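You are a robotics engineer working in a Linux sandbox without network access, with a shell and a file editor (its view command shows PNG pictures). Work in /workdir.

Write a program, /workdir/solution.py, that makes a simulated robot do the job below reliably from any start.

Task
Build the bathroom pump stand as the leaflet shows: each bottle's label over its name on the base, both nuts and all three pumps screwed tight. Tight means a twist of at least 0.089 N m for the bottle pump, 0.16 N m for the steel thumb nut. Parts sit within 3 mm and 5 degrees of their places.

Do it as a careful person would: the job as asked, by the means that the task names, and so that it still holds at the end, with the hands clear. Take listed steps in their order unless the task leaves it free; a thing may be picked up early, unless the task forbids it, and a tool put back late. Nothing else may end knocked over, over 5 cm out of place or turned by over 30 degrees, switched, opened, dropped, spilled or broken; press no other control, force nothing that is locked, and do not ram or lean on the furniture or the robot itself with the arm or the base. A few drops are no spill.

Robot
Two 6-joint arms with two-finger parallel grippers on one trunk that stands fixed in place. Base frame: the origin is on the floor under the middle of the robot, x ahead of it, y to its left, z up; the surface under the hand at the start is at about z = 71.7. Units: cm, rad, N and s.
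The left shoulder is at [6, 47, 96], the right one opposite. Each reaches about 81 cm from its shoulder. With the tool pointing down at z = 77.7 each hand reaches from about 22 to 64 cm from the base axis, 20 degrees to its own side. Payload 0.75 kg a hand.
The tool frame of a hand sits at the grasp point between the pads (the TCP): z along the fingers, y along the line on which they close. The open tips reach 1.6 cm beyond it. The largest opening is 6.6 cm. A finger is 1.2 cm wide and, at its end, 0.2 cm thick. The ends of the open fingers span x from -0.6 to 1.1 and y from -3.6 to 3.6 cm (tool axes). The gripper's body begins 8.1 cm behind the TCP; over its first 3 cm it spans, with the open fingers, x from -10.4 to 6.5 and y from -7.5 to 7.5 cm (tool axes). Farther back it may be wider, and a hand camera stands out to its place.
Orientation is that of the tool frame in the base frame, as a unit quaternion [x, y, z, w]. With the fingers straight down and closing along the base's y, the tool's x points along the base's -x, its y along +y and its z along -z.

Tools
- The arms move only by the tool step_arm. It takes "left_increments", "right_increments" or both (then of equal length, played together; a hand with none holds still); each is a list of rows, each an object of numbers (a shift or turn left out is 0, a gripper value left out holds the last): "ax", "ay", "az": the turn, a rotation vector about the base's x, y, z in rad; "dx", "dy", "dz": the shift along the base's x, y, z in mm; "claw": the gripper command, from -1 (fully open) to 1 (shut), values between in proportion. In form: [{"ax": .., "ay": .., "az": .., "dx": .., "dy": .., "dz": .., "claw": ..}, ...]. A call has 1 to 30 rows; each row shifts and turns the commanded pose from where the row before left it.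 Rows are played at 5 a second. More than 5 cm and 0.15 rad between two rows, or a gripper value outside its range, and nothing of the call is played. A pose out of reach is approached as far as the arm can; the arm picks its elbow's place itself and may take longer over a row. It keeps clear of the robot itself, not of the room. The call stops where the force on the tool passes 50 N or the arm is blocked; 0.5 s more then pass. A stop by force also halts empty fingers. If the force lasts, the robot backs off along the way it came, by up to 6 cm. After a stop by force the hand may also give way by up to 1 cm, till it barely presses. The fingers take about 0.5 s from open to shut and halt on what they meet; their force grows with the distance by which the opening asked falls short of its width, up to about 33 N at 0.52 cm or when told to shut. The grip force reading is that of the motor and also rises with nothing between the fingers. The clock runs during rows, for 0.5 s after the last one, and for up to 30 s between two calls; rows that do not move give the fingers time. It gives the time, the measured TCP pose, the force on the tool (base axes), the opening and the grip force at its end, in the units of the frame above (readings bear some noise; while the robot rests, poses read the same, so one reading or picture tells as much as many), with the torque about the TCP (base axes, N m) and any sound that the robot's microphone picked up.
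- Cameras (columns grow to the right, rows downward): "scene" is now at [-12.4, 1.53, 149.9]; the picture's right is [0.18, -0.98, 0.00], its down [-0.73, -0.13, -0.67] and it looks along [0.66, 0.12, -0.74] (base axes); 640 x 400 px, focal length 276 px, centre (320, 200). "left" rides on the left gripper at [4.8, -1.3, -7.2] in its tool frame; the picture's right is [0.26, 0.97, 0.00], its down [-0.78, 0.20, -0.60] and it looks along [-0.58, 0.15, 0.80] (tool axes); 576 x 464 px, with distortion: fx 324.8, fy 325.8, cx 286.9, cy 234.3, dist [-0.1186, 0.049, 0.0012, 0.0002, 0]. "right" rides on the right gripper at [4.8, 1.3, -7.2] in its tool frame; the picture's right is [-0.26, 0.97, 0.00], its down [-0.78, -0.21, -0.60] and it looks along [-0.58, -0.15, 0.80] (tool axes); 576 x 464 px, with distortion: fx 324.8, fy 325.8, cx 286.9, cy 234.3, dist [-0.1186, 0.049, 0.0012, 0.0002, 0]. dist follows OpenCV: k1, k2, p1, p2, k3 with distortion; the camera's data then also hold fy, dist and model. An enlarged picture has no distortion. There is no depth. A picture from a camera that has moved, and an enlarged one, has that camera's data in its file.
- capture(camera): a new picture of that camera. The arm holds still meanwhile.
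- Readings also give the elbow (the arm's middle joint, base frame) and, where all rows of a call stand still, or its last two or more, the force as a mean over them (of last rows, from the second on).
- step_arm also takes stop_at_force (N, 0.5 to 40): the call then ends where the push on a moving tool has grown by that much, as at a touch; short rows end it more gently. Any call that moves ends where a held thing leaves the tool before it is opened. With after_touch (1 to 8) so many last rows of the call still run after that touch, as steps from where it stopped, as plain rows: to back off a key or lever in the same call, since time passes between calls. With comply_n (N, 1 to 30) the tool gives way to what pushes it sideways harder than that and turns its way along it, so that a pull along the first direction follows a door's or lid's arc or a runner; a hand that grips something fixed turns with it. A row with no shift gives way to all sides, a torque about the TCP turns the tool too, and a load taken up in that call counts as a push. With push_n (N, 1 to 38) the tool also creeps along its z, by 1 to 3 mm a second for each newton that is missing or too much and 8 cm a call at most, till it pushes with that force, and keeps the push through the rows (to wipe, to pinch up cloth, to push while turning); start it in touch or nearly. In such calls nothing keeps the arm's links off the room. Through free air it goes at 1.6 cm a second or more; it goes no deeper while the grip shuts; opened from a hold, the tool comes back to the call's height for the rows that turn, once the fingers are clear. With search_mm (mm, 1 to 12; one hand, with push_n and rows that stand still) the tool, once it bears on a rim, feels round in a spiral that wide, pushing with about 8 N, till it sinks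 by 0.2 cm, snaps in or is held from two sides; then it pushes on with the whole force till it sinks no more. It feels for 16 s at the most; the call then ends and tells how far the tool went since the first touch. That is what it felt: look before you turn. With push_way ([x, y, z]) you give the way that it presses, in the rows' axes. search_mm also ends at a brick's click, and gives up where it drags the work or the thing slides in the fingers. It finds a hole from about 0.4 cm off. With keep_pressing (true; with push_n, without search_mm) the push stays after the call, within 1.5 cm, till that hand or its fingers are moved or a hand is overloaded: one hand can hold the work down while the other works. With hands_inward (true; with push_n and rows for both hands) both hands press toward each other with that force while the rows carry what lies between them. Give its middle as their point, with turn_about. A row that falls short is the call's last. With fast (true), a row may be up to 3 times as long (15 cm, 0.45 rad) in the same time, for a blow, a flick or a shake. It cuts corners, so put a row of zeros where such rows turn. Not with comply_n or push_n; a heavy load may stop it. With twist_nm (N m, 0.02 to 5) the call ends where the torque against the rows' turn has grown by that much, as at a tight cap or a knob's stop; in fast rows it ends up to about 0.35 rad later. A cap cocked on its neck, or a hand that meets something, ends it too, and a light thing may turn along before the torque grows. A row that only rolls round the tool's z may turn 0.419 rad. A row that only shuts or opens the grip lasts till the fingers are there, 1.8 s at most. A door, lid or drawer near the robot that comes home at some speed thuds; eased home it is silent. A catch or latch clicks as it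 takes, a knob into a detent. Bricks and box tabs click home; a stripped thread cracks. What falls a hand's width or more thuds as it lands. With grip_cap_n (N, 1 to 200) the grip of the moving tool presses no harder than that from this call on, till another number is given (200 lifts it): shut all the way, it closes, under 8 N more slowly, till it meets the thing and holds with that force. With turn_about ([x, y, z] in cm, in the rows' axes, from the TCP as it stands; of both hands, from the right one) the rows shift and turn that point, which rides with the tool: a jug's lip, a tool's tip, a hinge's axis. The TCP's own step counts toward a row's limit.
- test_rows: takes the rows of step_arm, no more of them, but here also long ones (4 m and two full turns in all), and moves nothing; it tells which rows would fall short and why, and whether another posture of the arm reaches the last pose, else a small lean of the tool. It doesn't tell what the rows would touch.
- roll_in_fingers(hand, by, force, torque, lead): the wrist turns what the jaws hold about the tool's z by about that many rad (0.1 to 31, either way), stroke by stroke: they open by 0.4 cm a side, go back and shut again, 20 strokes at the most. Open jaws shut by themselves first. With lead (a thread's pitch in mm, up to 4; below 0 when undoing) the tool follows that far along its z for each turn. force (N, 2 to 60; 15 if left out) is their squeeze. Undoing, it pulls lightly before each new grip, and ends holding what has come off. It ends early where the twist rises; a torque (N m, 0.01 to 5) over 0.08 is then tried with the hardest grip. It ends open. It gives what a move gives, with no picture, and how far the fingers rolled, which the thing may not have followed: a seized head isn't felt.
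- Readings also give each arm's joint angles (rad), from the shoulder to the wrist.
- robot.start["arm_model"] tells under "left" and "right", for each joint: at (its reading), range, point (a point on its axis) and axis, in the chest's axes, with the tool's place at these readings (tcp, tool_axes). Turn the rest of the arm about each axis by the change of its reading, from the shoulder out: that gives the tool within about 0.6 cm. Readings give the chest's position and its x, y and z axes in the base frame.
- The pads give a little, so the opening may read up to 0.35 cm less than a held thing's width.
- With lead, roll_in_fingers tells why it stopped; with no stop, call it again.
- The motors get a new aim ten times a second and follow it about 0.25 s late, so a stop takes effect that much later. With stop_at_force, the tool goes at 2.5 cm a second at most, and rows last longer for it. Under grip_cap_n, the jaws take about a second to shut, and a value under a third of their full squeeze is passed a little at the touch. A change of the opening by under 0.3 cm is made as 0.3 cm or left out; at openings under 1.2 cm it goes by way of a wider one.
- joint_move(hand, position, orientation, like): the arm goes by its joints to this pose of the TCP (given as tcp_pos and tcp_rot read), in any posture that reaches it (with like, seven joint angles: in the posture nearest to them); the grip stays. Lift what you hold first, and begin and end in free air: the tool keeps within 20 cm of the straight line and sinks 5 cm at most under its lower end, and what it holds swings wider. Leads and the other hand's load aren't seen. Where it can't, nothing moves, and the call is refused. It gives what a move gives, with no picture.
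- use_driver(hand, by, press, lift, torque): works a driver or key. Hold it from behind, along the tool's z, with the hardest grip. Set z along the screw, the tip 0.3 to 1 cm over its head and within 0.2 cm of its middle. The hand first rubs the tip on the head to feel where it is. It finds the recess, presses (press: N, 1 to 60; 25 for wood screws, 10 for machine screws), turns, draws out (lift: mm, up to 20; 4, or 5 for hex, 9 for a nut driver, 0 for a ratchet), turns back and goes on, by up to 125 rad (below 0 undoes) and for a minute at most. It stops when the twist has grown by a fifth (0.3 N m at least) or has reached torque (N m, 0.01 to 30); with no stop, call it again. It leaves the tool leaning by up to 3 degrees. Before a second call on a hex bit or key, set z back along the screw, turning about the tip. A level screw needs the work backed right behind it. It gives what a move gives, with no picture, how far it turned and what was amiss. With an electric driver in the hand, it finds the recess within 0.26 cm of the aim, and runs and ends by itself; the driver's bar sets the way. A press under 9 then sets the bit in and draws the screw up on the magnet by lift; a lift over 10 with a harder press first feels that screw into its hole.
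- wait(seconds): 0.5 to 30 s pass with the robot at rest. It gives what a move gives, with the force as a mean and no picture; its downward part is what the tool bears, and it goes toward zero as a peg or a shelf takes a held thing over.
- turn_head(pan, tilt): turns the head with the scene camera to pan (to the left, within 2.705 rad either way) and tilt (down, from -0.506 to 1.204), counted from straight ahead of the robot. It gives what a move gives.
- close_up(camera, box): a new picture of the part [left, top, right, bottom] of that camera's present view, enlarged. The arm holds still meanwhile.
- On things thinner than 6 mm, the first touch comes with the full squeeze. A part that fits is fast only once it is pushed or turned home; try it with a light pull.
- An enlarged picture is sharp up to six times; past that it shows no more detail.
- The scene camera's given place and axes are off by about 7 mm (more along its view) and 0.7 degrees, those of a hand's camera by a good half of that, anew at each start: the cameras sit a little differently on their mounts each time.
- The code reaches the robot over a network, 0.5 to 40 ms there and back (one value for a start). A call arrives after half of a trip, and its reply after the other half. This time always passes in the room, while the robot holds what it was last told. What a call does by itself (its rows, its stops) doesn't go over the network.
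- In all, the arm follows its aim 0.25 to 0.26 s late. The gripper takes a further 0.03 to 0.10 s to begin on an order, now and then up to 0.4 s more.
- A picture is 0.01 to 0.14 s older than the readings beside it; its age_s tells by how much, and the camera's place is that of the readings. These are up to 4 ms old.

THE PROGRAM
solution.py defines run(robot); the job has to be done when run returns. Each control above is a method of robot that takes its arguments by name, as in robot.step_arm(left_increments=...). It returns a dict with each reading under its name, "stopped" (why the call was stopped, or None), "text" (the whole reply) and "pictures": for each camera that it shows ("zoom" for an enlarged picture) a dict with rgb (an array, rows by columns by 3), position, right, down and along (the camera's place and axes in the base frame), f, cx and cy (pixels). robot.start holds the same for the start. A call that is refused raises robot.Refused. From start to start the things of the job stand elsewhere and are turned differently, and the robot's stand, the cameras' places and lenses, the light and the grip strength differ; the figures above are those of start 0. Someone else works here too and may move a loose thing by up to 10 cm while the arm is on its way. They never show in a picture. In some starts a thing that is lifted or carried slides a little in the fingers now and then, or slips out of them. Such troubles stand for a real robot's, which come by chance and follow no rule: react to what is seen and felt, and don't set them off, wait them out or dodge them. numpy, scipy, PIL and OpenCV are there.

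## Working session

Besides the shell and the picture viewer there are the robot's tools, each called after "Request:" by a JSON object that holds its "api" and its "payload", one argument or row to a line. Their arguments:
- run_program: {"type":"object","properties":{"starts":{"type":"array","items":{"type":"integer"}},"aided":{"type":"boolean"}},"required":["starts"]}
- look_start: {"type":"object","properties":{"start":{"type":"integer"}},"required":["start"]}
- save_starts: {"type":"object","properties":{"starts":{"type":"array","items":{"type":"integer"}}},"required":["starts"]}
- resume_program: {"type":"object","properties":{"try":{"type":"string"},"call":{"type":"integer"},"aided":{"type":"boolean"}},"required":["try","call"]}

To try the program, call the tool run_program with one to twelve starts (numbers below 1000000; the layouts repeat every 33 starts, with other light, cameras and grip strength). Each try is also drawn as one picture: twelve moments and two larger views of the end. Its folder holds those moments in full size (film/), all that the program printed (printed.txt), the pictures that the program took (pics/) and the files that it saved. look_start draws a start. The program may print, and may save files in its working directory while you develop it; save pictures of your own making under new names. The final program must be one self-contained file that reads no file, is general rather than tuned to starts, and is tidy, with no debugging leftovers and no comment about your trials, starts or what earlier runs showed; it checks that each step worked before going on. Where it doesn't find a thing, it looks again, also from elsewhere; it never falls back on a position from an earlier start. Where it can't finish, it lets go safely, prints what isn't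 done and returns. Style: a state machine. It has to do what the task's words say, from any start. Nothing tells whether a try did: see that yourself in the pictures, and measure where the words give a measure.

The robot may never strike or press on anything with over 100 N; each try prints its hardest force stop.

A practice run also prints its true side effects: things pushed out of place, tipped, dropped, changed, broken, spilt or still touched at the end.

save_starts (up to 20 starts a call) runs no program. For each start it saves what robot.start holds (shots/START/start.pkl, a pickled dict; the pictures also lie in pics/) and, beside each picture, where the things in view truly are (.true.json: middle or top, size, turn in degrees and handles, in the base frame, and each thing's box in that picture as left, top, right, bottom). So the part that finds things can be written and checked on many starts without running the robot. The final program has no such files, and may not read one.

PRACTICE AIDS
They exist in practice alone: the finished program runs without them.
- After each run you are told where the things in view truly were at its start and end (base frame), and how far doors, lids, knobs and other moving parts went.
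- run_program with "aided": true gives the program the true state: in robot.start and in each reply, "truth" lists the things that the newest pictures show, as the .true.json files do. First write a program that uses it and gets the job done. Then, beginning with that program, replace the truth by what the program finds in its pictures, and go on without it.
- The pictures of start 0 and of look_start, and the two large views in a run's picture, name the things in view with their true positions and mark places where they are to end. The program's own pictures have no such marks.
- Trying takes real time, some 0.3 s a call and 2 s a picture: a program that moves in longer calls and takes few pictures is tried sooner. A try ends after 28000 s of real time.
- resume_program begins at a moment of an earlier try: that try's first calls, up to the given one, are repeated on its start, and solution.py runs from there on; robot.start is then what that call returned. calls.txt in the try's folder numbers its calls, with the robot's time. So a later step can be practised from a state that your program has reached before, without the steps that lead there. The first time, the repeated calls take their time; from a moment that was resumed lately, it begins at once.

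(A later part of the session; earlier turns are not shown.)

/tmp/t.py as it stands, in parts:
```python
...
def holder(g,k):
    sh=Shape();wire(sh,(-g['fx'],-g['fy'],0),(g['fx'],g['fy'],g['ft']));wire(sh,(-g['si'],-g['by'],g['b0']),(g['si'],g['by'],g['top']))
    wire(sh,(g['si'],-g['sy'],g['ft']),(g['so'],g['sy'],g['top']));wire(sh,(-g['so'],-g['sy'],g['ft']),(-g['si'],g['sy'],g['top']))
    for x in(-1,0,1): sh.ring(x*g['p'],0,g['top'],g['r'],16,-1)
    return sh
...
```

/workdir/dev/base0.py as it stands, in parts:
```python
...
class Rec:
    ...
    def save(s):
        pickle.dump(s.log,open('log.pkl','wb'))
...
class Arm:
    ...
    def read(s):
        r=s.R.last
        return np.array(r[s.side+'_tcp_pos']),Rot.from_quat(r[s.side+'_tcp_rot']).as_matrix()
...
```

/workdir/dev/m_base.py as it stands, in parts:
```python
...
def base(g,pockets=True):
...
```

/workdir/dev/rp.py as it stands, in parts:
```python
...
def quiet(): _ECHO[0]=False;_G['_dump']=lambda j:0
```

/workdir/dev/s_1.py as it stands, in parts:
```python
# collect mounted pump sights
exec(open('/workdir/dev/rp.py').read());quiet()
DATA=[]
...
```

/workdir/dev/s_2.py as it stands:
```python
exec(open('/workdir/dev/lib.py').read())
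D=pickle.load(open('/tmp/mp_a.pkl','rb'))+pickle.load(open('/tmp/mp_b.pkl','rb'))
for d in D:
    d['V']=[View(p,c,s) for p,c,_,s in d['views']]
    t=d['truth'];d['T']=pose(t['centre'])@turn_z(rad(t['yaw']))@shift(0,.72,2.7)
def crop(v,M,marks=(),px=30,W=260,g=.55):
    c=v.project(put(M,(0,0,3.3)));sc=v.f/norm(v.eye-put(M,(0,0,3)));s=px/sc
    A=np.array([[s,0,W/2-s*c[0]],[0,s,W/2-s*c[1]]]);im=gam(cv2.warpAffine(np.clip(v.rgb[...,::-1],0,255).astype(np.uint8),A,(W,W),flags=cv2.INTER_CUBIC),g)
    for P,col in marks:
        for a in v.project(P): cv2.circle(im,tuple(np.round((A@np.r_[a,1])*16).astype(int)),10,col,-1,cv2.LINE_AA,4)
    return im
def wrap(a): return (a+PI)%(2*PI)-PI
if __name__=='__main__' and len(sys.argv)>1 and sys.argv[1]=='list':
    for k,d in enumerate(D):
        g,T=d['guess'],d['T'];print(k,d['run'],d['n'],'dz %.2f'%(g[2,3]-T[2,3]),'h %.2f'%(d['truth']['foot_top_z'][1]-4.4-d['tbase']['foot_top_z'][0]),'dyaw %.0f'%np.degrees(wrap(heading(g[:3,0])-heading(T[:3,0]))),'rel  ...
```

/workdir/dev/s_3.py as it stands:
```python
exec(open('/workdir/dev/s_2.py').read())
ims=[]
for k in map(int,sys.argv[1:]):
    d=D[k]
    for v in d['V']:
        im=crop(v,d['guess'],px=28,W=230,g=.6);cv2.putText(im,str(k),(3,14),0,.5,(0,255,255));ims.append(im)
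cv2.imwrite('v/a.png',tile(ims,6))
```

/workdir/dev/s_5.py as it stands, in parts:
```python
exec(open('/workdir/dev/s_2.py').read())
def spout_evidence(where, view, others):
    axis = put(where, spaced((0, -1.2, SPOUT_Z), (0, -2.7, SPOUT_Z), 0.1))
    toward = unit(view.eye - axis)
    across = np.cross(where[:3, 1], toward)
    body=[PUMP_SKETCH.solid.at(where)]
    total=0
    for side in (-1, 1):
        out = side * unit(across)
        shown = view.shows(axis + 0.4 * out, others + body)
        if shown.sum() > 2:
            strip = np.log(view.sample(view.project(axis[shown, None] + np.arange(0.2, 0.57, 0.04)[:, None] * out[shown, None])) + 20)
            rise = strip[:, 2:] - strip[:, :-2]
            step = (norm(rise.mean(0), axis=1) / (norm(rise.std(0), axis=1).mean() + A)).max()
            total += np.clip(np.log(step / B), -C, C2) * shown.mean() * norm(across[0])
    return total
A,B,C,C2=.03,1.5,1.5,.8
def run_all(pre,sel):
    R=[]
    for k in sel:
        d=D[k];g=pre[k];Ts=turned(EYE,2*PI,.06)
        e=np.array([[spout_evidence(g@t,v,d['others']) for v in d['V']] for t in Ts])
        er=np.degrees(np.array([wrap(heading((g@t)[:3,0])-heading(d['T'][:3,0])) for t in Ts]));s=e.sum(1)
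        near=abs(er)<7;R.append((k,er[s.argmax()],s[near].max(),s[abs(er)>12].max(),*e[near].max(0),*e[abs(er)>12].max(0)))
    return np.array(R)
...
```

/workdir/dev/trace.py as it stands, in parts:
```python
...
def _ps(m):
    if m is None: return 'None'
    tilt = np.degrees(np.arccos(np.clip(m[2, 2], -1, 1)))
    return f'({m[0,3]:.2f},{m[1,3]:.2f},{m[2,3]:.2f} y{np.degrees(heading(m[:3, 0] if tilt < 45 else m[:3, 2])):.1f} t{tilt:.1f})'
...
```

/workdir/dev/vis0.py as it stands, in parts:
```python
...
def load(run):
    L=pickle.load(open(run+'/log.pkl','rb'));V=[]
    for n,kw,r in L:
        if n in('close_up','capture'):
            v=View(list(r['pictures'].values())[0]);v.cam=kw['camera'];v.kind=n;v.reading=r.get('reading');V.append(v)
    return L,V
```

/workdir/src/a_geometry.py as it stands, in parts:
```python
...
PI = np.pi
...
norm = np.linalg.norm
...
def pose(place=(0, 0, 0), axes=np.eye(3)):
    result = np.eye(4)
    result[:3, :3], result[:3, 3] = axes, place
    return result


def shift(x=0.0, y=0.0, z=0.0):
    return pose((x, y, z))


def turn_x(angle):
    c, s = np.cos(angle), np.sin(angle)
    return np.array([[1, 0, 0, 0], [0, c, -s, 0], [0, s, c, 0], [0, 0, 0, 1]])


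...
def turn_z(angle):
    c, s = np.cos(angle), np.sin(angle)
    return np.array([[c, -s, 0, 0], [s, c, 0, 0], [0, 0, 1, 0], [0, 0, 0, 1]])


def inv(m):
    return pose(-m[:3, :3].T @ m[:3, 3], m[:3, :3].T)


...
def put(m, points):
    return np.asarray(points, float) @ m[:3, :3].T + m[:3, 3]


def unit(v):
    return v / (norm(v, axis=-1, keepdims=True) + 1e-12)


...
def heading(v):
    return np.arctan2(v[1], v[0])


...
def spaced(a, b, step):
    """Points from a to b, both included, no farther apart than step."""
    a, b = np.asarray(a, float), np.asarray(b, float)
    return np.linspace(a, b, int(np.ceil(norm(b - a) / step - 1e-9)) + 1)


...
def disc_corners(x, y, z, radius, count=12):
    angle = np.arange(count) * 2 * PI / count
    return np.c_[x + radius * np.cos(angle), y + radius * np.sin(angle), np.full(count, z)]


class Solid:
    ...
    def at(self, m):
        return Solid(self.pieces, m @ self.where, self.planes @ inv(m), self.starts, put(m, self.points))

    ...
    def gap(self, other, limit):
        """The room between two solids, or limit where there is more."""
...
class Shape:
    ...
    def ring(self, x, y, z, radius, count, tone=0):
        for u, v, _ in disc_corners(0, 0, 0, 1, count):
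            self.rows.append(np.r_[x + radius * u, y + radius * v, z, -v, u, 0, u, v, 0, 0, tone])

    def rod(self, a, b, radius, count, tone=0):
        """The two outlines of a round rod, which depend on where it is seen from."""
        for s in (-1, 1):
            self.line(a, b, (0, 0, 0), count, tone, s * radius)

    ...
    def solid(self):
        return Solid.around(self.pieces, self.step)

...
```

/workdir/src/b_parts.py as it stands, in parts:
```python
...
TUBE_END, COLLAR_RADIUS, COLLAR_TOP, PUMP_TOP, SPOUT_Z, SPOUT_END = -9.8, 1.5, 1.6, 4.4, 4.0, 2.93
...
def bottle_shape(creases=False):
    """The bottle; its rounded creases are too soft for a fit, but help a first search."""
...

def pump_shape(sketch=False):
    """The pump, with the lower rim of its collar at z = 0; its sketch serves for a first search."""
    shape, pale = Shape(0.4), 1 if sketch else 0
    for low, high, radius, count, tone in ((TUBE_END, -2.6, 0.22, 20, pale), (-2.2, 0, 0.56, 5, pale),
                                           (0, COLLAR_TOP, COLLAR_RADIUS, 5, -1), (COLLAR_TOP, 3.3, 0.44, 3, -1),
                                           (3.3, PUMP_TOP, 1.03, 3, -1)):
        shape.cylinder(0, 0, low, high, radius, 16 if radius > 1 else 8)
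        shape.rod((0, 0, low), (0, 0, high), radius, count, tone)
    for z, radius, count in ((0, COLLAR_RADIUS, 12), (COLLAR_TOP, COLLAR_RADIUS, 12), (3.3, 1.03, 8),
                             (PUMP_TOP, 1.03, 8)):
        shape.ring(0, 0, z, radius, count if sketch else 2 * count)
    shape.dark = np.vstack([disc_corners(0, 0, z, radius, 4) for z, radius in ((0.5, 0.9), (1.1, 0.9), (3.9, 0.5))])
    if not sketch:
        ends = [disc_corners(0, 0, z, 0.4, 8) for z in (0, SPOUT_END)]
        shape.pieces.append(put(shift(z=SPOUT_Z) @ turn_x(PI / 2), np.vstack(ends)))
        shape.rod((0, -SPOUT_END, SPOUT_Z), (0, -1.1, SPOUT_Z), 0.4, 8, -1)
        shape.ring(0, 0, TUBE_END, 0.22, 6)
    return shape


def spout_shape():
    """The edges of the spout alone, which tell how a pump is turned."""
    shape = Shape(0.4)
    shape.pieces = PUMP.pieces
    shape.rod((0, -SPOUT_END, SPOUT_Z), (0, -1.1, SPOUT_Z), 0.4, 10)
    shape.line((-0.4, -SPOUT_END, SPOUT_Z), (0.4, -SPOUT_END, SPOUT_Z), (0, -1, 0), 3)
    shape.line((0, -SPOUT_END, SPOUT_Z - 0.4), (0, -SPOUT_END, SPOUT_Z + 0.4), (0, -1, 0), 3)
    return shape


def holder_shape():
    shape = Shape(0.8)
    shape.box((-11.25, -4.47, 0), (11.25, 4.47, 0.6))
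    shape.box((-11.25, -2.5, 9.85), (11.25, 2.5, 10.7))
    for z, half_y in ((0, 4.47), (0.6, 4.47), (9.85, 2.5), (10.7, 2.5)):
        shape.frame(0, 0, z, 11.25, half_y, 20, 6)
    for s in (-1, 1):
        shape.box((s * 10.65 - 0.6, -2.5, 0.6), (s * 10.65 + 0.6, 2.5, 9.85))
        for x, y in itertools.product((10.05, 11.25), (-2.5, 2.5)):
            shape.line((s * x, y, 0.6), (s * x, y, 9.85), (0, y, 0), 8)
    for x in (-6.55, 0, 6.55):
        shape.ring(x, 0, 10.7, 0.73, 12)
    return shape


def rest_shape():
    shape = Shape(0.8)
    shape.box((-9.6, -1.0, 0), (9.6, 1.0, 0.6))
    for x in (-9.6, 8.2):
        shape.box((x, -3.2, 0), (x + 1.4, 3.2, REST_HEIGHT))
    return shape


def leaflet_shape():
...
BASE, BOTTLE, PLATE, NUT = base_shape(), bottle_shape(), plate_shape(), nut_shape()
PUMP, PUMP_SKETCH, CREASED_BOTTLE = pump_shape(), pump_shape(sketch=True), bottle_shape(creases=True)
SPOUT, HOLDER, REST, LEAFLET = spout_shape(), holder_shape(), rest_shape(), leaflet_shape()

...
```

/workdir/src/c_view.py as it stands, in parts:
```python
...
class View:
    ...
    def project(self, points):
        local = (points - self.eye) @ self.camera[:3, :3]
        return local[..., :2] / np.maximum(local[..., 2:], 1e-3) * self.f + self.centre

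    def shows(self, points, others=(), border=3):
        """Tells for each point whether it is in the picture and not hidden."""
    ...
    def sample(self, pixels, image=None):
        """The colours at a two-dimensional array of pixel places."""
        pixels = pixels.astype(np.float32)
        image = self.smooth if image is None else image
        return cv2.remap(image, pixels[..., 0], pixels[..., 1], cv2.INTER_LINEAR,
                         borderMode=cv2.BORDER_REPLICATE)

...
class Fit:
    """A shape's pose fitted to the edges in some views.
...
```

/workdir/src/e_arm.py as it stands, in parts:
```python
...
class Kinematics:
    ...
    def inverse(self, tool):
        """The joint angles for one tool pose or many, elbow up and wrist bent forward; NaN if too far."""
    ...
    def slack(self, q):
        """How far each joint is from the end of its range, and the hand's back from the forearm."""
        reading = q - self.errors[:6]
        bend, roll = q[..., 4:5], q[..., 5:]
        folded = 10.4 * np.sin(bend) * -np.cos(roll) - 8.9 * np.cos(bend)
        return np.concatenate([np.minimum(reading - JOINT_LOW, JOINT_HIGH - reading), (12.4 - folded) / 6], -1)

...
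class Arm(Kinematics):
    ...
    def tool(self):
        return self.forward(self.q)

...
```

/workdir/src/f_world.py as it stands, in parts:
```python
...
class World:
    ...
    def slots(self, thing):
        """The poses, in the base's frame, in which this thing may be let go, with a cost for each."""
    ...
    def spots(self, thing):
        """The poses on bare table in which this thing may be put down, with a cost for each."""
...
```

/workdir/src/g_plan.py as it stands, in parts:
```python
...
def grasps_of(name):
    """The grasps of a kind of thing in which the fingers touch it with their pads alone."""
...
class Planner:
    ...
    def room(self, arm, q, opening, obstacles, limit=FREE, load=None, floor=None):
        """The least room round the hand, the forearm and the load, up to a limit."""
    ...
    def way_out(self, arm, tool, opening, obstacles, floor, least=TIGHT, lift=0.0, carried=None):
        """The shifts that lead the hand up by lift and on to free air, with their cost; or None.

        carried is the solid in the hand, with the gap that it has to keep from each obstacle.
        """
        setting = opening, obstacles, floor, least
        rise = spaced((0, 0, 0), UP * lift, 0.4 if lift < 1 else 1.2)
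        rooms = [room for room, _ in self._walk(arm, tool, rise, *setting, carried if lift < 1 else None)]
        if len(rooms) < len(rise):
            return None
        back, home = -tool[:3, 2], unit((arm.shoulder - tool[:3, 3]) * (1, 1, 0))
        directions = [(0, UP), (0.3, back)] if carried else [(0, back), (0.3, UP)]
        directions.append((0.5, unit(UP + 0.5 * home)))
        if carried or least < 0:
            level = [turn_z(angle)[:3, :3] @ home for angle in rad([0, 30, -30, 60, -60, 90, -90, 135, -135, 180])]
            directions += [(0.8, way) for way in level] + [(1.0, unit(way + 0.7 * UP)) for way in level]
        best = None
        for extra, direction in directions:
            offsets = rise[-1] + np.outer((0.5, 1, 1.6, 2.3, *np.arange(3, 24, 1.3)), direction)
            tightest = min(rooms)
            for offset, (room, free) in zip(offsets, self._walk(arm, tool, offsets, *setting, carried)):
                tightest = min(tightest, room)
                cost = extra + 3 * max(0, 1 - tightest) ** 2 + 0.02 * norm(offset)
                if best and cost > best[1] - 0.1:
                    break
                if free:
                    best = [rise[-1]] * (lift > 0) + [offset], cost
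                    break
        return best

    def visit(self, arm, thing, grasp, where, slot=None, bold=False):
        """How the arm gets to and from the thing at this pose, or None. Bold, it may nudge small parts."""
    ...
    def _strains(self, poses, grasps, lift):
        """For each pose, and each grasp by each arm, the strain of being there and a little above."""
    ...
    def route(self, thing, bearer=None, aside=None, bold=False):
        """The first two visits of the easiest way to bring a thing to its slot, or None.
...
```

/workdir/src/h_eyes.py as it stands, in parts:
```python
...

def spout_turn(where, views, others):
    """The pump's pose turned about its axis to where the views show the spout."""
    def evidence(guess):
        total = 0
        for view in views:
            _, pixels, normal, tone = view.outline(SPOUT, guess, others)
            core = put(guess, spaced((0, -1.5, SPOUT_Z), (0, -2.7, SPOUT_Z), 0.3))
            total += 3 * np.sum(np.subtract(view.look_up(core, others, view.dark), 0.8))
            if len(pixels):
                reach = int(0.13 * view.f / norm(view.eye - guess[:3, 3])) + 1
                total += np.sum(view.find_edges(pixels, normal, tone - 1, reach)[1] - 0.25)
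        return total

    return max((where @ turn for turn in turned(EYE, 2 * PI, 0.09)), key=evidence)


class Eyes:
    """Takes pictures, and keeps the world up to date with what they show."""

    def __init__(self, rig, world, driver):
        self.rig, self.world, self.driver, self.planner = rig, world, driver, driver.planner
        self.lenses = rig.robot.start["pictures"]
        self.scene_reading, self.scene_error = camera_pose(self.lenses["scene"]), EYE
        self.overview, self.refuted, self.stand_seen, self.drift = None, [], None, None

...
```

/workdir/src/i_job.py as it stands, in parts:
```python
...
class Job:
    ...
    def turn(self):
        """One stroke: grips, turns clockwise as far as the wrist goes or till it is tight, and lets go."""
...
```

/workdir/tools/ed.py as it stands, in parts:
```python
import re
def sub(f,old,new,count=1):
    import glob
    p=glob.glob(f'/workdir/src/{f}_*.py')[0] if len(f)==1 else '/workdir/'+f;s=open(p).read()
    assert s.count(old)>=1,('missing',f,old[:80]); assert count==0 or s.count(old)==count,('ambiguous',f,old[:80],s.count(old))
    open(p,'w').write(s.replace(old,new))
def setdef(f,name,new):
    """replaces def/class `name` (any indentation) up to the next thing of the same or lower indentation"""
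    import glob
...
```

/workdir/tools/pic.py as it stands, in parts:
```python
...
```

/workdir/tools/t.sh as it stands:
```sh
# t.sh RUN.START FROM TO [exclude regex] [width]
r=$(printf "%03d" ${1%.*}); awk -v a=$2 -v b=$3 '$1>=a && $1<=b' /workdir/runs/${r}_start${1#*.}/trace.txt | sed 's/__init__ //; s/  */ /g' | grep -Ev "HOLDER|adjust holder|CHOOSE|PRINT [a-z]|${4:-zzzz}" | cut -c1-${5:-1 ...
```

```bash
cd /workdir && cat > /tmp/e.py <<'EOF'
exec(open('/workdir/tools/ed.py').read())
sub('b','''    for z, radius, count in ((0, COLLAR_RADIUS, 12), (COLLAR_TOP, COLLAR_RADIUS, 12), (3.3, 1.03, 8),
                             (PUMP_TOP, 1.03, 8)):
        shape.ring(0, 0, z, radius, count if sketch else 2 * count)
''','''    for z, radius, count in ((0, COLLAR_RADIUS, 12), (COLLAR_TOP - 0.03, COLLAR_RADIUS - 0.03, 12), (3.3, 1.03, 8),
                             (PUMP_TOP - 0.15, 1.03, 8)):
        shape.ring(0, 0, z, radius, count if sketch else 2 * count)
''')
sub('b','''    if not sketch:
        ends = [disc_corners(0, 0, z, 0.4, 8) for z in (0, SPOUT_END)]
        shape.pieces.append(put(shift(z=SPOUT_Z) @ turn_x(PI / 2), np.vstack(ends)))
        shape.rod((0, -SPOUT_END, SPOUT_Z), (0, -1.1, SPOUT_Z), 0.4, 8, -1)
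        shape.ring(0, 0, TUBE_END, 0.22, 6)
''','''    if not sketch:
        shape.ring(0, 0, TUBE_END, 0.22, 6)
        shape.ring(0, 0, PUMP_TOP, 0.9, 16)
    if spout:
        ends = [disc_corners(0, 0, z, 0.4, 8) for z in (0, SPOUT_END)]
        shape.pieces.append(put(shift(z=SPOUT_Z) @ turn_x(PI / 2), np.vstack(ends)))
        shape.rod((0, -SPOUT_END, SPOUT_Z), (0, -1.1, SPOUT_Z), 0.4, 8, -1)
''')
sub('b','def pump_shape(sketch=False):','def pump_shape(sketch=False, spout=False):')
s=open('/workdir/src/b_parts.py').read();a=s.index('def spout_shape');b=s.index('def holder_shape');open('/workdir/src/b_parts.py','w').write(s[:a]+s[b:])
sub('b','''PUMP, PUMP_SKETCH, CREASED_BOTTLE = pump_shape(), pump_shape(sketch=True), bottle_shape(creases=True)
SPOUT, HOLDER, REST, LEAFLET = spout_shape(), holder_shape(), rest_shape(), leaflet_shape()''','''PUMP, PUMP_BODY, PUMP_SKETCH = pump_shape(spout=True), pump_shape(), pump_shape(sketch=True)
CREASED_BOTTLE, HOLDER, REST, LEAFLET = bottle_shape(creases=True), holder_shape(), rest_shape(), leaflet_shape()''')
s=open('/workdir/src/h_eyes.py').read();a=s.index('def spout_turn');b=s.index('class Eyes')
open('/workdir/src/h_eyes.py','w').write(s[:a]+'''def spout_evidence(where, view, others):
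    """How much a view speaks for, or against, the straight edges of a pump's spout at this pose."""
    axis = put(where, spaced((0, -1.2, SPOUT_Z), (0, -2.7, SPOUT_Z), 0.1))
    across = np.cross(where[:3, 1], unit(view.eye - axis[0]))
    tip = put(where, (0, 0.35 - SPOUT_END, SPOUT_Z)) + np.outer(np.linspace(-0.2, 0.2, 5), unit(across))
    total, others = 0, others + [PUMP_BODY.solid.at(where)]
    for line, outward, weight in ((axis, unit(across), 1), (axis, -unit(across), 1), (tip, -where[:3, 1], 0.5)):
        shown = view.shows(line + 0.4 * outward, others)
        if shown.sum() > 2:
            strip = np.log(view.sample(view.project(line[shown, None] + np.outer(np.arange(0.2, 0.57, 0.04), outward))) + 20)
            rise = strip[:, 2:] - strip[:, :-2]
            sharpness = norm(rise.mean(0), axis=1).max() / (norm(rise.std(0), axis=1).mean() + 0.03)
            total += weight * shown.mean() * norm(across) * (sharpness - 1.5) / (sharpness + 0.75)
    return total


def spout_turn(where, views, others, trust=0.0):
    """The pump's pose turned about its axis to where the views show the spout; trust speaks for no turn."""
    return where @ turn_z(max(np.arange(-52, 53) * 0.06, key=lambda angle: trust * np.exp(-30 * angle ** 2)
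                              + sum(spout_evidence(where @ turn_z(angle), view, others) for view in views)))


'''+s[b:])
sub('g','[rise[-1]] * (lift > 0) + [offset]','[rise[-1], offset] if lift else [offset]')
sub('g','best = [rise[-1], offset] if lift else [offset], cost','best = ([rise[-1], offset] if lift else [offset]), cost')
EOF
python3 /tmp/e.py
cat > dev/s_6.py <<'EOF'
exec(open('/workdir/dev/s_2.py').read())
sel=[k for k in range(len(D)) if not(101<k<130 or 136<k<150)]
R=[]
for k in sel[int(sys.argv[1])::2]:
    d=D[k];B=d['base'];x=round((inv(B)@d['guess'])[0,3]/6.25)*6.25;h=d['truth']['foot_top_z'][1]-4.4-d['tbase']['foot_top_z'][0]
    yaw=turn_z(heading((inv(B)@d['guess'])[:3,0]))
    G=[shift(x,0,z) for z in (12.85,13.25,13.65)]+[shift(x,0,14.3)@turn_z(a)@turn_x(.11)@turn_z(-a) for a in np.arange(4)*PI/2]
    F=[Fit(PUMP_BODY,B@g@yaw,d['V'],(.15,.15,.25,.03,.03,.001),.4,d['others']) for g in G]
    f=max(F,key=lambda f:f.quality);p=spout_turn(f.pose,d['V'],d['others']);f2=Fit(PUMP,p,d['V'],(.1,.1,.1,.02,.02,.05),.2,d['others'])
    l=inv(B)@f2.pose
    R.append((k,h,l[2,3]-h,np.degrees(np.arccos(l[2,2]))-d['truth']['tilt'],l[0,3]-x,l[1,3],np.degrees(wrap(heading(p[:3,0])-heading(d['T'][:3,0]))),np.degrees(wrap(heading(f2.pose[:3,0])-heading(d['T'][:3,0]))),f2.quality,f2.count,*[f.quality for f in F]))
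np.save(f'/tmp/r{sys.argv[1]}.npy',R)
EOF
export OMP_NUM_THREADS=1; python3 dev/s_6.py 0 & python3 dev/s_6.py 1; wait
python3 -c "
import numpy as np;np.set_printoptions(precision=2,suppress=True,linewidth=200)
R=np.vstack([np.load(f'/tmp/r{k}.npy') for k in (0,1)]);print(np.percentile(R[:,2:10],[0,5,25,50,75,95,100],axis=0));print(R[(abs(R[:,2])>.25)|(abs(R[:,3])>2.5)|(abs(R[:,7])>4)|(R[:,8]<.55)|(R[:,1]>14)])"
```

```text
[[ -0.31  -1.87  -0.16  -0.19 -34.63 -34.53   0.46  98.  ]
 [ -0.22   0.26  -0.12  -0.12  -2.01  -0.99   0.52 153.  ]
 [ -0.09   0.58  -0.05  -0.06  -0.67  -0.1    0.61 182.  ]
 [ -0.02   0.9   -0.01  -0.01   0.26   0.37   0.64 189.  ]
 [  0.05   1.19   0.04   0.03   1.19   0.88   0.69 195.  ]
 [  0.22   1.56   0.08   0.1    2.12   1.6    0.75 199.6 ]
 [  0.38   2.37   0.26   0.16   7.29   6.44   0.81 207.  ]]
[[  0.    13.7   -0.04   0.5   -0.03  -0.01 -11.4  -11.41   0.65 151.     0.29   0.71   0.72   0.49   0.28   0.36   0.43]
 [  4.    14.5   -0.13  -1.87   0.23   0.03  -3.12  -2.59   0.46 156.     0.32   0.28   0.26   0.31   0.44   0.34   0.22]
 [ 26.    13.6   -0.26   1.22  -0.08  -0.02   0.16  -0.22   0.67 189.     0.64   0.63   0.64   0.45   0.38   0.46   0.49]
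 [ 32.    13.     0.01   0.2   -0.     0.07   1.83  -0.36   0.51 193.     0.53   0.54   0.47   0.38   0.29   0.34   0.33]
 [ 36.    13.8   -0.31   0.99   0.02   0.03  -1.29  -0.72   0.55 176.     0.31   0.52   0.51   0.47   0.37   0.44   0.44]
 [ 42.    13.    -0.3    1.76   0.14  -0.09   2.25   0.67   0.64 173.     0.59   0.56   0.51   0.36   0.37   0.33   0.34]
 [ 46.    14.4   -0.23   1.37   0.22  -0.01  -0.23   1.51   0.52 186.     0.22   0.23   0.21   0.16   0.44   0.14   0.13]
 [ 54.    13.1    0.16   0.7   -0.02  -0.01   1.49   0.02   0.55 183.     0.51   0.5    0.51   0.33   0.27   0.32   0.22]
 [ 66.    13.3    0.27   0.36  -0.02  -0.07  -0.77   0.21   0.68 198.     0.66   0.65   0.67   0.49   0.36   0.35   0.34]
 [ 68.    13.1    0.28   0.38  -0.03  -0.07   1.95   0.98   0.67 182.     0.65   0.68   0.67   0.46   0.29   0.32   0.29]
 [ 70.    12.9    0.26   0.29  -0.05  -0.03   1.26   0.77   0.64 202.     0.61   0.64   0.64   0.42   0.28   0.29   0.34]
 [ 72.    12.9    0.25   0.62  -0.08   0.06   1.83   0.26   0.63 168.     0.53   0.56   0.57   0.36   0.23   0.41   0.29]
 [ 76.    13.7   -0.09   1.1    0.03  -0.05  -1.78  -0.05   0.52 201.     0.41   0.51   0.49   0.46   0.45   0.27   0.28]
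 [ 80.    13.5   -0.12   1.19   0.05   0.02   0.3   -0.46   0.53 189.     0.5    0.47   0.47   0.42   0.22   0.3    0.19]
 [ 84.    13.1   -0.06   1.26  -0.05  -0.02  -1.21  -0.99   0.53 190.     0.51   0.48   0.48   0.24   0.21   0.29   0.22]
 [ 86.    12.9   -0.02   0.73   0.     0.02  -0.65   1.25   0.54 193.     0.52   0.53   0.39   0.25   0.2    0.27   0.22]
 [130.    13.7   -0.     2.18  -0.14  -0.19   7.29   6.44   0.81 116.     0.37   0.72   0.83   0.51   0.28   0.42   0.54]
 [  1.    13.7   -0.16   0.87  -0.1    0.08 -34.63 -34.53   0.62 104.     0.43   0.54   0.61   0.49   0.46   0.48   0.47]
 [  5.    13.8   -0.26   0.33   0.01   0.11   1.04   0.69   0.68 197.     0.32   0.65   0.66   0.35   0.3    0.26   0.25]
 [  7.    14.5   -0.25  -0.05   0.26  -0.15   0.33   1.29   0.51 182.     0.18   0.25   0.22   0.19   0.39   0.16   0.15]
 [ 39.    13.4    0.03   0.36   0.02   0.06  -1.53  -0.4    0.5  198.     0.51   0.59   0.53   0.37   0.37   0.49   0.47]
 [ 43.    13.7   -0.01   2.37  -0.    -0.19 -19.49 -19.62   0.81  98.     0.25   0.64   0.8    0.36   0.2    0.29   0.24]
 [ 61.    13.7    0.27   1.28  -0.02   0.11   1.82   1.07   0.66 191.     0.38   0.39   0.53   0.53   0.46   0.51   0.57]
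 [ 63.    13.6    0.2    1.02  -0.01   0.03   0.75  -0.37   0.5  187.     0.4    0.43   0.47   0.36   0.28   0.45   0.43]
 [ 69.    12.9    0.04   1.12   0.04  -0.06   0.01   0.39   0.54 193.     0.53   0.53   0.44   0.27   0.32   0.33   0.31]
 [ 71.    12.9    0.38   0.54  -0.02  -0.13   1.9    0.14   0.75 197.     0.75   0.75   0.72   0.56   0.34   0.3    0.3 ]
 [ 75.    13.7   -0.06   1.73   0.02  -0.09 -24.13 -24.16   0.77 100.     0.27   0.6    0.82   0.28   0.17   0.25   0.29]]
```

```bash
cd /workdir && python3 dev/s_3.py 1 2 3 43 75 130 && sh tools/t.sh 32.0 560 800 'steer|see_stand|fit<|press|twist' 140 | head -80
```

```text
 565 642 screw 5.70 False total 22.8 tight False idle 0.099 
 570 650 TURN nut1
 571 651 set_opening left 0.0 -> 2.38 grip32.4 
 577 658 screw 5.70 False total 28.5 tight False idle 0.099 
 582 665 TURN nut1
 583 666 set_opening left 0.0 -> 2.38 grip33.5 
 593 675 screw 5.70 False total 34.2 tight False idle 0.099 
 598 682 TURN nut1
 599 683 set_opening left 0.0 -> 2.38 grip33.0 
 620 700 screw 3.35 True total 37.6 tight True idle 0.099 
 624 702 fit_mounted nut1 (-11.58,0.02,12.53 y23.5 t0.8) 
 624 702 REVIEW nut1
 630 702 find leaflet(68,18) holder(50,-18) base(29,7) pump0(36,-12) pump1(55,-23) pump2(56,-9) 
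 630 702 route pump0 None cpu22
 630 702 route pump2 None 
 630 702 route pump1 r w0.4 t36 o2.2 c2.6 @55,-23 -> r w0.4 t38 o1.4 c0.5 @34,-33 cpu5
 630 702 GRASP pump1
 634 738 adjust pump1 True (55.21,-23.38,73.73 y143.9 t89.3) ERR[-0.93 -0.05 -0.26] y-126 t90 
 640 746 set_opening right 0.0 -> 0.27 grip33.5 
 641 748 CARRY pump1
 643 748 see_load (58.02,-24.52,76.55 y143.1 t91.1) ERR[-0.86 -0.21 -0.27] y-137 t91 open0.27 
 643 748 !! CARRY pump1 Mishap('the arm finds no free way') @ _travel<travel<carry
 643 748 RECOVER pump1
 649 748 find leaflet(68,18) holder(50,-18) base(29,7) pump0(36,-12) pump1(58,-25) pump2(56,-9) 
 649 748 CARRY pump1
 651 748 see_load (58.02,-24.63,76.69 y143.6 t89.8) ERR[-0.83 -0.31 -0.19] y-138 t91 open0.27 
 651 748 route pump1 held bold - -> r w0.4 t38 o0.8 c1.5 @34,-33 cpu9
 651 748 !! CARRY pump1 Mishap('the arm finds no free way') @ _travel<travel<carry
 651 748 RECOVER pump1
 657 748 find leaflet(68,18) holder(50,-18) base(29,7) pump0(36,-12) pump1(58,-25) pump2(56,-9) 
 657 748 CARRY pump1
 659 748 see_load (57.99,-24.68,76.75 y143.8 t89.7) ERR[-0.86 -0.35 -0.03] y-137 t91 open0.27 
 659 748 route pump1 held aside bold - -> r w0.4 t38 o0.8 c2.3 @34,-33 cpu13
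 659 748 !! CARRY pump1 Mishap('the arm finds no free way') @ _travel<travel<carry
 659 748 RECOVER pump1
 659 748 PUT_BACK pump1
 661 775 RELEASE pump1
 663 778 EXAMINE pump1
 667 781 examine pump1 (57.60,-23.23,72.93 y138.5 t85.2) ERR[-0.87 -0.2 -0.23] y41 t85 w0.00 frontTrue 
 667 781 route pump0 None cpu21
 667 781 route pump2 None 
 667 781 route pump1 None 
 667 781 blockers pump0: [] 
 667 781 blockers pump2: ['holder'] 
 667 781 route holder aside None 
 667 781 blockers pump1: ['holder'] 
 667 781 route holder aside None 
 667 781 blockers holder: ['pump1'] 
 667 781 route pump1 aside None 
 667 781 blockers pump1: ['holder'] 
 667 781 route holder aside None 
 667 781 route pump0 bold None cpu23
 667 781 route pump2 bold None 
 667 781 route pump1 bold r w1.6 t5 o0.8 c4.7 @58,-23 -> r w1.6 t30 o1.4 c2.0 @37,-41 cpu14
 667 781 GRASP pump1
 670 817 adjust pump1 True (57.65,-23.19,72.95 y138.4 t84.8) ERR[-0.82 -0.16 -0.23] y41 t85 
 678 826 set_opening right 0.0 -> 1.6 grip32.3 
 679 829 CARRY pump1
 681 829 see_load (57.79,-23.04,85.51 y138.9 t84.1) ERR[-0.58 -0.21 -0.04] y38 t84 open1.6 
 684 833 see_load (36.48,-41.24,76.43 y-90.3 t89.3) ERR[-0.79 -0.04 0.09] y160 t89 open1.6 
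 684 833 SET_DOWN pump1
 687 837 RELEASE pump1
 689 840 EXAMINE pump1
 693 843 examine pump1 (37.11,-41.20,72.90 y-90.3 t90.7) ERR[-0.96 -0.11 -0.18] y0 t90 w0.00 frontTrue 
 693 843 EXAMINE pump2
 697 849 examine pump2 (55.62,-9.26,72.87 y97.4 t88.9) ERR[-0.95 -0.33 -0.31] y-173 t90 w0.00 frontTrue 
 697 849 route pump0 r w1.1 t29 o2.2 c0.8 @36,-12 -> r w1.1 t38 o0.8 c1.3 @30,-23 cpu22
 697 849 GRASP pump0
 700 874 adjust pump0 True (36.47,-12.16,73.01 y51.1 t89.5) ERR[-0.76 -0.13 -0.3 ] y141 t90 
 706 882 set_opening right 0.0 -> 0.94 grip32.7 
 707 884 CARRY pump0
 709 884 see_load (36.11,-12.37,75.85 y50.8 t90.7) ERR[-0.74 -0.13 -0.2 ] y130 t91 open0.94 
 712 886 see_load (29.77,-23.04,76.30 y59.9 t90.4) ERR[-0.81 -0.12 -0.18] y-30 t90 open0.94 
 712 886 SET_DOWN pump0
 715 890 RELEASE pump0
 717 893 EXAMINE pump0
 721 897 examine pump0 (29.09,-22.86,73.01 y63.8 t89.9) ERR[-0.95 -0.27 -0.09] y154 t90 w0.00 frontTrue 
 721 897 route pump0 r w3.0 t30 o2.2 c0.5 @29,-23 -> r w3.0 t60 o2.2 c1.9 slot0 
 721 897 GRASP pump0
 724 901 adjust pump0 True (29.10,-22.87,73.04 y63.8 t89.6) ERR[-0.94 -0.28 -0.09] y154 t90 
```

View /workdir/v/a.png

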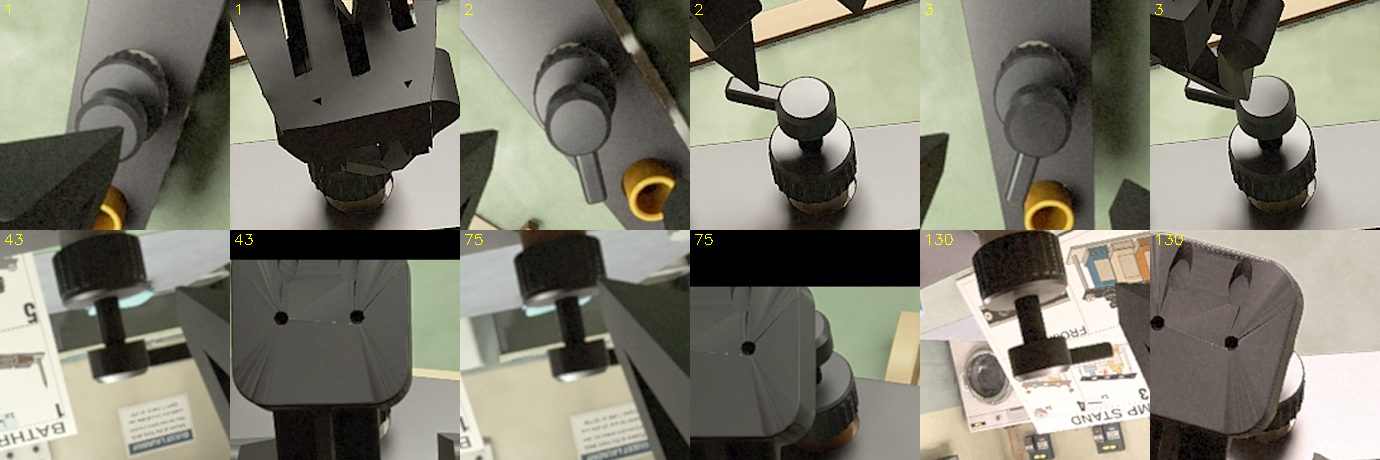

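```bash
cd /workdir && sh tools/t.sh 32.5 0 1000 'steer|see_|fit|press|twist|lower|screw|TURN|GRIP|set_op|stroke|adjust|EXAMINE|RELEASE|CARRY|SEAT|GRASP|REVIEW' 170 | awk '$1>250' | head -70; ls runs/032_start5 runs/032_start5/film
```

```text
 256 275 find leaflet(73,-7) holder(50,-30) base(28,-3) nut0(58,-13) nut1(56,-8) pump0(35,-32) pump1(40,-13) pump2(34,-41) 
 261 287 examine nut1 None w0.00 frontTrue 
 261 287 RECOVER nut1
 270 292 find leaflet(73,-7) holder(50,-30) base(28,-3) nut0(58,-13) nut1(58,-13) pump0(35,-32) pump1(40,-13) pump2(34,-41) 
 274 300 examine nut1 (58.18,-13.01,72.43 y0.0 t0.1) ERR[ 0.58 0.59 -0.17] y-55 t0 w0.00 frontTrue 
 274 300 route nut0 None 
 274 300 route nut1 None 
 274 300 blockers nut0: ['nut1', 'holder'] 
 274 300 route nut1 aside None 
 274 300 route holder aside r w5.0 t0 o1.6 c0.3 @50,-30 -> r w5.0 t0 o1.6 c0.3 @41,-56 
 287 317 SET_DOWN holder
 296 328 examine holder (41.19,-56.02,72.55 y2.2 t0.2) ERR[ 1.01 0.49 -0.1 ] y-178 t0 w0.00 frontTrue 
 296 328 route nut0 None 
 296 328 route nut1 None 
 296 328 blockers nut0: ['nut1'] 
 296 328 route nut1 aside None 
 296 328 blockers nut1: ['nut0'] 
 296 328 route nut0 aside None 
 296 328 route nut0 bold r w2.4 t20 o2.2 c0.1 @58,-13 -> r w2.4 t20 o2.2 c0.4 slot-12 
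 445 482 find leaflet(73,-7) holder(41,-56) base(28,-3) nut1(56,-47) pump0(35,-32) pump1(40,-13) pump2(34,-41) 
 450 493 examine nut1 (56.39,-46.45,72.38 y-0.0 t0.1) ERR[ 0.89 0.65 -0.22] y109 t0 w0.00 frontTrue 
 450 493 route nut1 r w2.4 t0 o2.2 c0.3 @56,-46 -> r w2.4 t0 o2.2 c0.2 slot12 
 595 638 find leaflet(73,-7) holder(41,-56) base(28,-3) pump0(35,-32) pump1(40,-13) pump2(34,-41) 
 595 638 route pump1 r w3.0 t34 o2.2 c0.4 @40,-13 -> r w3.0 t60 o2.2 c1.6 slot0 cpu3
 812 842 find leaflet(73,-7) holder(41,-56) base(28,-3) pump0(35,-32) pump2(34,-41) 
 812 842 route pump0 r w3.0 t46 o0.8 c1.5 @35,-32 -> r w3.0 t45 o2.2 c1.8 slot6 
 966 998 find leaflet(73,-7) holder(41,-56) base(28,-3) pump2(34,-41) 
 970 1004 examine pump2 (33.46,-40.63,74.03 y-86.1 t89.2) ERR[-0.38 0.42 -0.47] y3 t90 w0.00 frontTrue 
 970 1004 route pump2 None 
 970 1004 blockers pump2: [] 
 970 1004 route pump2 bold None 
 970 1004 GIVE_UP -
 970 1004 route holder r w5.0 t0 o1.6 c0.3 @41,-56 -> r w5.0 t1 o1.6 c0.3 slot28 
 980 1022 SET_DOWN holder
 989 1032 examine holder (50.49,-29.46,72.57 y92.8 t0.3) ERR[ 0.7 0.52 -0.08] y-88 t0 w0.00 frontTrue 
 989 1032 FINISH holder
 990 1035 !! FINISH holder TypeError("can't multiply sequence by non-int of type 'numpy.bool'") @ finish
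 990 1035 !! CRASH Traceback (most recent call last):
runs/032_start5:
calls.txt
film
film.png
log.pkl
pics
printed.txt
snaps.pkl
solution.py
trace.txt

runs/032_start5/film:
00_0s.png
01_32s.png
02_71s.png
03_123s.png
04_175s.png
05_249s.png
06_349s.png
07_482s.png
08_626s.png
09_772s.png
10_902s.png
11_1035s.png
```

```bash
cd /workdir && python3 tools/pic.py 32.5 968,970 0.9 2; cat > /tmp/q.py <<'EOF'
exec(open('/workdir/dev/rp.py').read());quiet()
job,name=at('32.5',(970,'CHOOSE'));W=job.world;P=job.planner;t=W.pumps[2]
print(W.table,t.pose,[ (x.name,t.solid.gap(x.solid,20)) for x in W.things if x.solid and x is not t and t.solid.gap(x.solid,20)<20], W.rest.low,W.rest.high,t.solid.gap(W.rest,5))
G=grasps_of('pump');S=P._strains([t.pose],G,.8)[0];H=list(itertools.product(P.arms,G));print(np.isfinite(S).sum())
for k in S.argsort()[:np.isfinite(S).sum()][::6]:
    arm,g=H[k];tool=t.pose@g.tool;q=arm.inverse(tool)
    print(arm.side,g.width,put(inv(t.pose)@tool,(.35,0,1))[2].round(1),tool[:3,2],S[k].round(1),np.array([P.room(arm,q,g.width+.8,[o]) for o in (W.rest,W.holder.solid,W.deck,t.solid)]),bool(P.visit(arm,t,g,t.pose)))
EOF
python3 /tmp/q.py | head -50
```

```text
72.60721114207503 [[  0.77   0.63   0.07  33.46]
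 [  0.04   0.05  -1.   -40.63]
 [ -0.63   0.77   0.01  74.03]
 [  0.     0.     0.     1.  ]] [('holder', np.float64(6.241072707985879)), ('base', np.float64(14.972153736451009)), ('body wash bottle', np.float64(19.072251393052426)), ('plate', np.float64(14.808950007999442)), ('nut', np.float64(14.819317079417146)), ('pump', np.float64(19.861438217508635))] [46.86 -6.51 72.21] [59.83 13.73 74.14] 5
181
right 3.0 0.8 [-0.16  0.69 -0.71] 0.4 [-0.5  -2.22 -0.5  -0.5 ] False
right 3.0 0.8 [-0.59 -0.31 -0.74] 0.6 [-0.5 -0.5 -0.5 -0.5] True
right 3.0 0.8 [-0.39  0.46 -0.8 ] 0.6 [-0.17 -2.18 -0.17 -0.17] False
right 3.0 0.8 [-0.14 -0.28 -0.95] 0.6 [1.   1.   1.   0.43] True
right 3.0 0.8 [-0.8   0.2  -0.57] 0.8 [-0.75 -1.37 -0.75 -0.75] False
right 3.0 0.8 [-0.41  0.22 -0.88] 0.8 [-0.11 -0.11 -0.11 -0.11] True
right 3.0 0.8 [-0.17  0.23 -0.96] 0.8 [1.   1.   1.   0.43] True
right 3.0 0.8 [-0.16 -0.03 -0.99] 0.9 [1.   1.   1.   0.44] True
right 3.0 0.8 [-0.41 -0.04 -0.91] 0.9 [-0.02 -0.02 -0.02 -0.02] True
right 3.0 0.8 [ 0.05  0.49 -0.87] 1.1 [1.   0.28 1.   0.41] True
right 3.0 0.8 [ 0.58 -0.23 -0.78] 1.3 [-0.42 -0.42 -0.42 -0.42] True
right 3.0 0.8 [ 0.64  0.54 -0.56] 1.6 [-0.79 -0.79 -0.79 -0.79] False
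right 1.12 -1.2 [-0.41 -0.04 -0.91] 2.3 [1.   1.   1.   0.34] True
right 1.12 -1.2 [-0.12 -0.44 -0.89] 2.7 [1.   1.   1.   0.41] True
right 1.12 -1.2 [ 0.12 -0.43 -0.9 ] 2.9 [1.  1.  1.  0.4] True
right 1.6 0.8 [-0.16 -0.03 -0.99] 3.5 [1.07 1.07 1.07 0.2 ] True
right 1.12 -1.2 [ 0.12 -0.77 -0.63] 3.9 [-0.12 -0.12 -0.12 -0.69] False
right 1.12 -1.2 [ 0.58  0.03 -0.81] 4.1 [1.   1.   1.   0.34] False
right 0.44 -4.5 [-0.41 -0.04 -0.91] 4.3 [1.  1.  1.  0.4] True
right 0.44 -4.5 [-0.81 -0.06 -0.58] 4.4 [-0.06 -0.06 -0.06 -0.06] True
right 0.44 -4.5 [-0.34 -0.46 -0.82] 4.7 [1.  1.  1.  0.4] True
right 0.44 -4.5 [ 0.35 -0.41 -0.84] 4.8 [1.  1.  1.  0.4] True
right 0.44 -8.0 [ 0.18  0.77 -0.61] 5.0 [-0.74 -0.74 -0.74 -1.98] False
right 0.44 -8.0 [-0.17  0.4  -0.9 ] 5.1 [1.   1.   1.   0.39] True
right 0.44 -4.5 [ 0.58  0.03 -0.81] 5.2 [1.  1.  1.  0.4] True
right 0.44 -8.0 [-0.16 -0.03 -0.99] 5.4 [1.  1.  1.  0.4] True
right 0.44 -8.0 [ 0.29  0.43 -0.85] 5.4 [1.   1.   1.   0.39] True
right 0.44 -8.0 [-0.54 -0.47 -0.7 ] 5.7 [0.15 0.15 0.15 0.15] True
right 0.44 -8.0 [ 0.12 -0.43 -0.9 ] 5.9 [1.   1.   1.   0.39] True
right 0.44 -8.0 [ 0.77  0.04 -0.63] 6.2 [ 1.    1.   -1.65  0.42] False
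right 0.44 -8.0 [ 0.5   0.45 -0.74] 6.8 [1.   1.   1.   0.39] True
```

View /workdir/v/a.png

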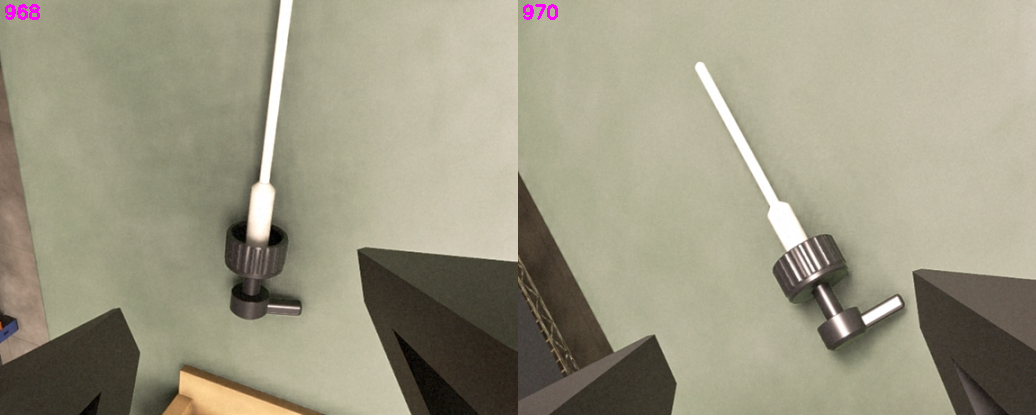

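```bash
cd /workdir && cat > /tmp/q.py <<'EOF'
exec(open('/workdir/dev/rp.py').read());quiet()
job,name=at('32.5',(970,'CHOOSE'));W=job.world;P=job.planner;t=W.pumps[2]
for p in W.pumps[:2]: print(_ps(p.slot))
print(_ps(W.base.pose))
G=grasps_of('pump');H=list(itertools.product(P.arms,G));sl,c=W.slots(t)
S=P._strains([W.base.pose@s for s in sl],G,12.3);print(np.isfinite(S).sum(),[np.isfinite(S.reshape(len(sl),2,-1)[:,a]).sum() for a in (0,1)])
for lift in (0,4,8,11.3):
    S2=P._strains([W.base.pose@s for s in sl],G,lift);print(lift,[np.isfinite(S2.reshape(len(sl),2,-1)[:,a]).sum() for a in (0,1)])
n=0
for f in np.argsort(S.ravel())[:np.isfinite(S).sum()][::10]:
    r,k=np.unravel_index(f,S.shape);arm,g=H[k];tool=W.base.pose@sl[r]@g.tool
    print(arm.side,r,tool[:3,2],tool[:3,0],S[r,k].round(1),arm.slack(arm.inverse(shift(z=11.3)@tool)),bool(P.visit(arm,t,g,W.base.pose@sl[r])));n+=1
    if n>14:break
EOF
python3 /tmp/q.py | head -50
```

```text
(6.25,0.00,12.85 y-20.7 t0.0)
(0.00,0.00,12.87 y-107.9 t0.0)
(27.63,-3.34,72.61 y-85.4 t0.0)
4788 [np.int64(2518), np.int64(2270)]
0 [np.int64(2926), np.int64(2368)]
4 [np.int64(2802), np.int64(2368)]
8 [np.int64(2700), np.int64(2300)]
11.3 [np.int64(2586), np.int64(2270)]
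right 4 [ 0.21  0.45 -0.87] [-0.37 -0.78 -0.5 ] 0.0 [0.73 0.88 1.08 2.77 0.67 2.92 4.34] False
right 18 [ 0.21  0.45 -0.87] [-0.37 -0.78 -0.5 ] 0.0 [0.73 0.88 1.08 2.77 0.67 2.92 4.34] False
left 4 [ 0.17 -0.47 -0.87] [-0.29  0.82 -0.5 ] 0.1 [0.8  1.06 1.08 2.68 0.56 2.78 4.32] True
right 19 [ 0.09  0.49 -0.87] [-0.16 -0.85 -0.5 ] 0.1 [0.79 0.87 1.07 2.62 0.69 2.56 4.27] False
right 6 [ 0.09  0.49 -0.87] [-0.16 -0.85 -0.5 ] 0.1 [0.79 0.87 1.07 2.62 0.69 2.56 4.27] False
left 18 [ 0.28 -0.41 -0.87] [-0.49  0.71 -0.5 ] 0.1 [0.73 1.05 1.09 2.69 0.57 2.67 4.3 ] True
right 2 [ 0.32  0.38 -0.87] [-0.56 -0.66 -0.5 ] 0.1 [0.67 0.86 1.05 2.57 0.72 2.51 4.19] False
left 7 [ 0.04 -0.5  -0.87] [-0.07  0.86 -0.5 ] 0.2 [0.87 1.03 1.11 2.47 0.63 2.35 4.12] True
left 16 [ 0.04 -0.5  -0.87] [-0.07  0.86 -0.5 ] 0.2 [0.87 1.03 1.11 2.47 0.63 2.35 4.12] True
right 16 [-0.04  0.5  -0.87] [ 0.07 -0.86 -0.5 ] 0.2 [0.84 0.83 1.01 2.45 0.79 2.19 3.98] False
left 13 [ 0.38 -0.32 -0.87] [-0.66  0.56 -0.5 ] 0.2 [0.67 1.02 1.13 2.49 0.65 2.26 4.05] True
left 10 [ 0.38 -0.32 -0.87] [-0.66  0.56 -0.5 ] 0.2 [0.67 1.02 1.13 2.49 0.65 2.26 4.05] True
right 15 [ 0.41  0.28 -0.87] [-0.71 -0.49 -0.5 ] 0.2 [0.62 0.82 0.98 2.42 0.84 2.16 3.85] False
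left 9 [ 0.41  0.28 -0.87] [0.71 0.49 0.5 ] 0.2 [0.57 0.6  0.62 2.34 0.4  1.73 2.43] False
left 17 [ 0.41  0.28 -0.87] [0.71 0.49 0.5 ] 0.2 [0.57 0.6  0.62 2.34 0.4  1.73 2.43] False
```

```bash
cd /workdir && cat > /tmp/q.py <<'EOF'
exec(open('/workdir/dev/rp.py').read());quiet()
job,name=at('32.5',(970,'CHOOSE'));W=job.world;P=job.planner;t=W.pumps[2]
C=collections.Counter();old=Planner.visit
def v(s,arm,thing,g,where,slot=None,bold=False):
    r=old(s,arm,thing,g,where,slot,bold);C[arm.side,'slot' if slot is not None else 'pick' if where is thing.pose else 'spot',bool(r)]+=1;return r
Planner.visit=v
t0=time.time();print(P.route(t),C,time.time()-t0);print(len(W.spots(t)[0]),W.bare.mean())
print('\n'.join(''.join('.' if b else '#' for b in row[::-1]) for row in W.bare.reshape(W.grid_shape)[::-1]))
print(set((p[0,3].round(),p[1,3].round()) for p in W.spots(t)[0]).__len__(),np.histogram([p[1,3] for p in W.spots(t)[0]],np.arange(-60,61,10))[0])
EOF
python3 /tmp/q.py | head -50
```

```text
None Counter({('right', 'slot', False): 173, ('right', 'pick', False): 30, ('right', 'pick', True): 18}) 2.319166660308838
1693 0.8186705767350929
...........................########################..............#
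...........................#######################...............#
...........................#######################...............#
...........................#######################...............#
...........................#######################................
...........................#######################................
...........................######################.................
............................#####################.................
............................#####################.................
............................########..............................
....................................#.............................
....................................#.............................
....................................#.............................
.................................###.#............................
...........................#...###................................
............................###...................................
#...........................#.....................................
#.................................................................
#.................................................................
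#.................................................................
#.................................................................
#.................................................................
#..........................................#......................
#............................#.............#...........###........
#............................#.........#...............#..........
#...............................##.########.......................
#.............................#############.......................
..............................#############.......................
##............................############........................
####.............................................................#
##################################################################
1216 [ 21 137 249 149  80  45  18  49 235 247 263 200]
```

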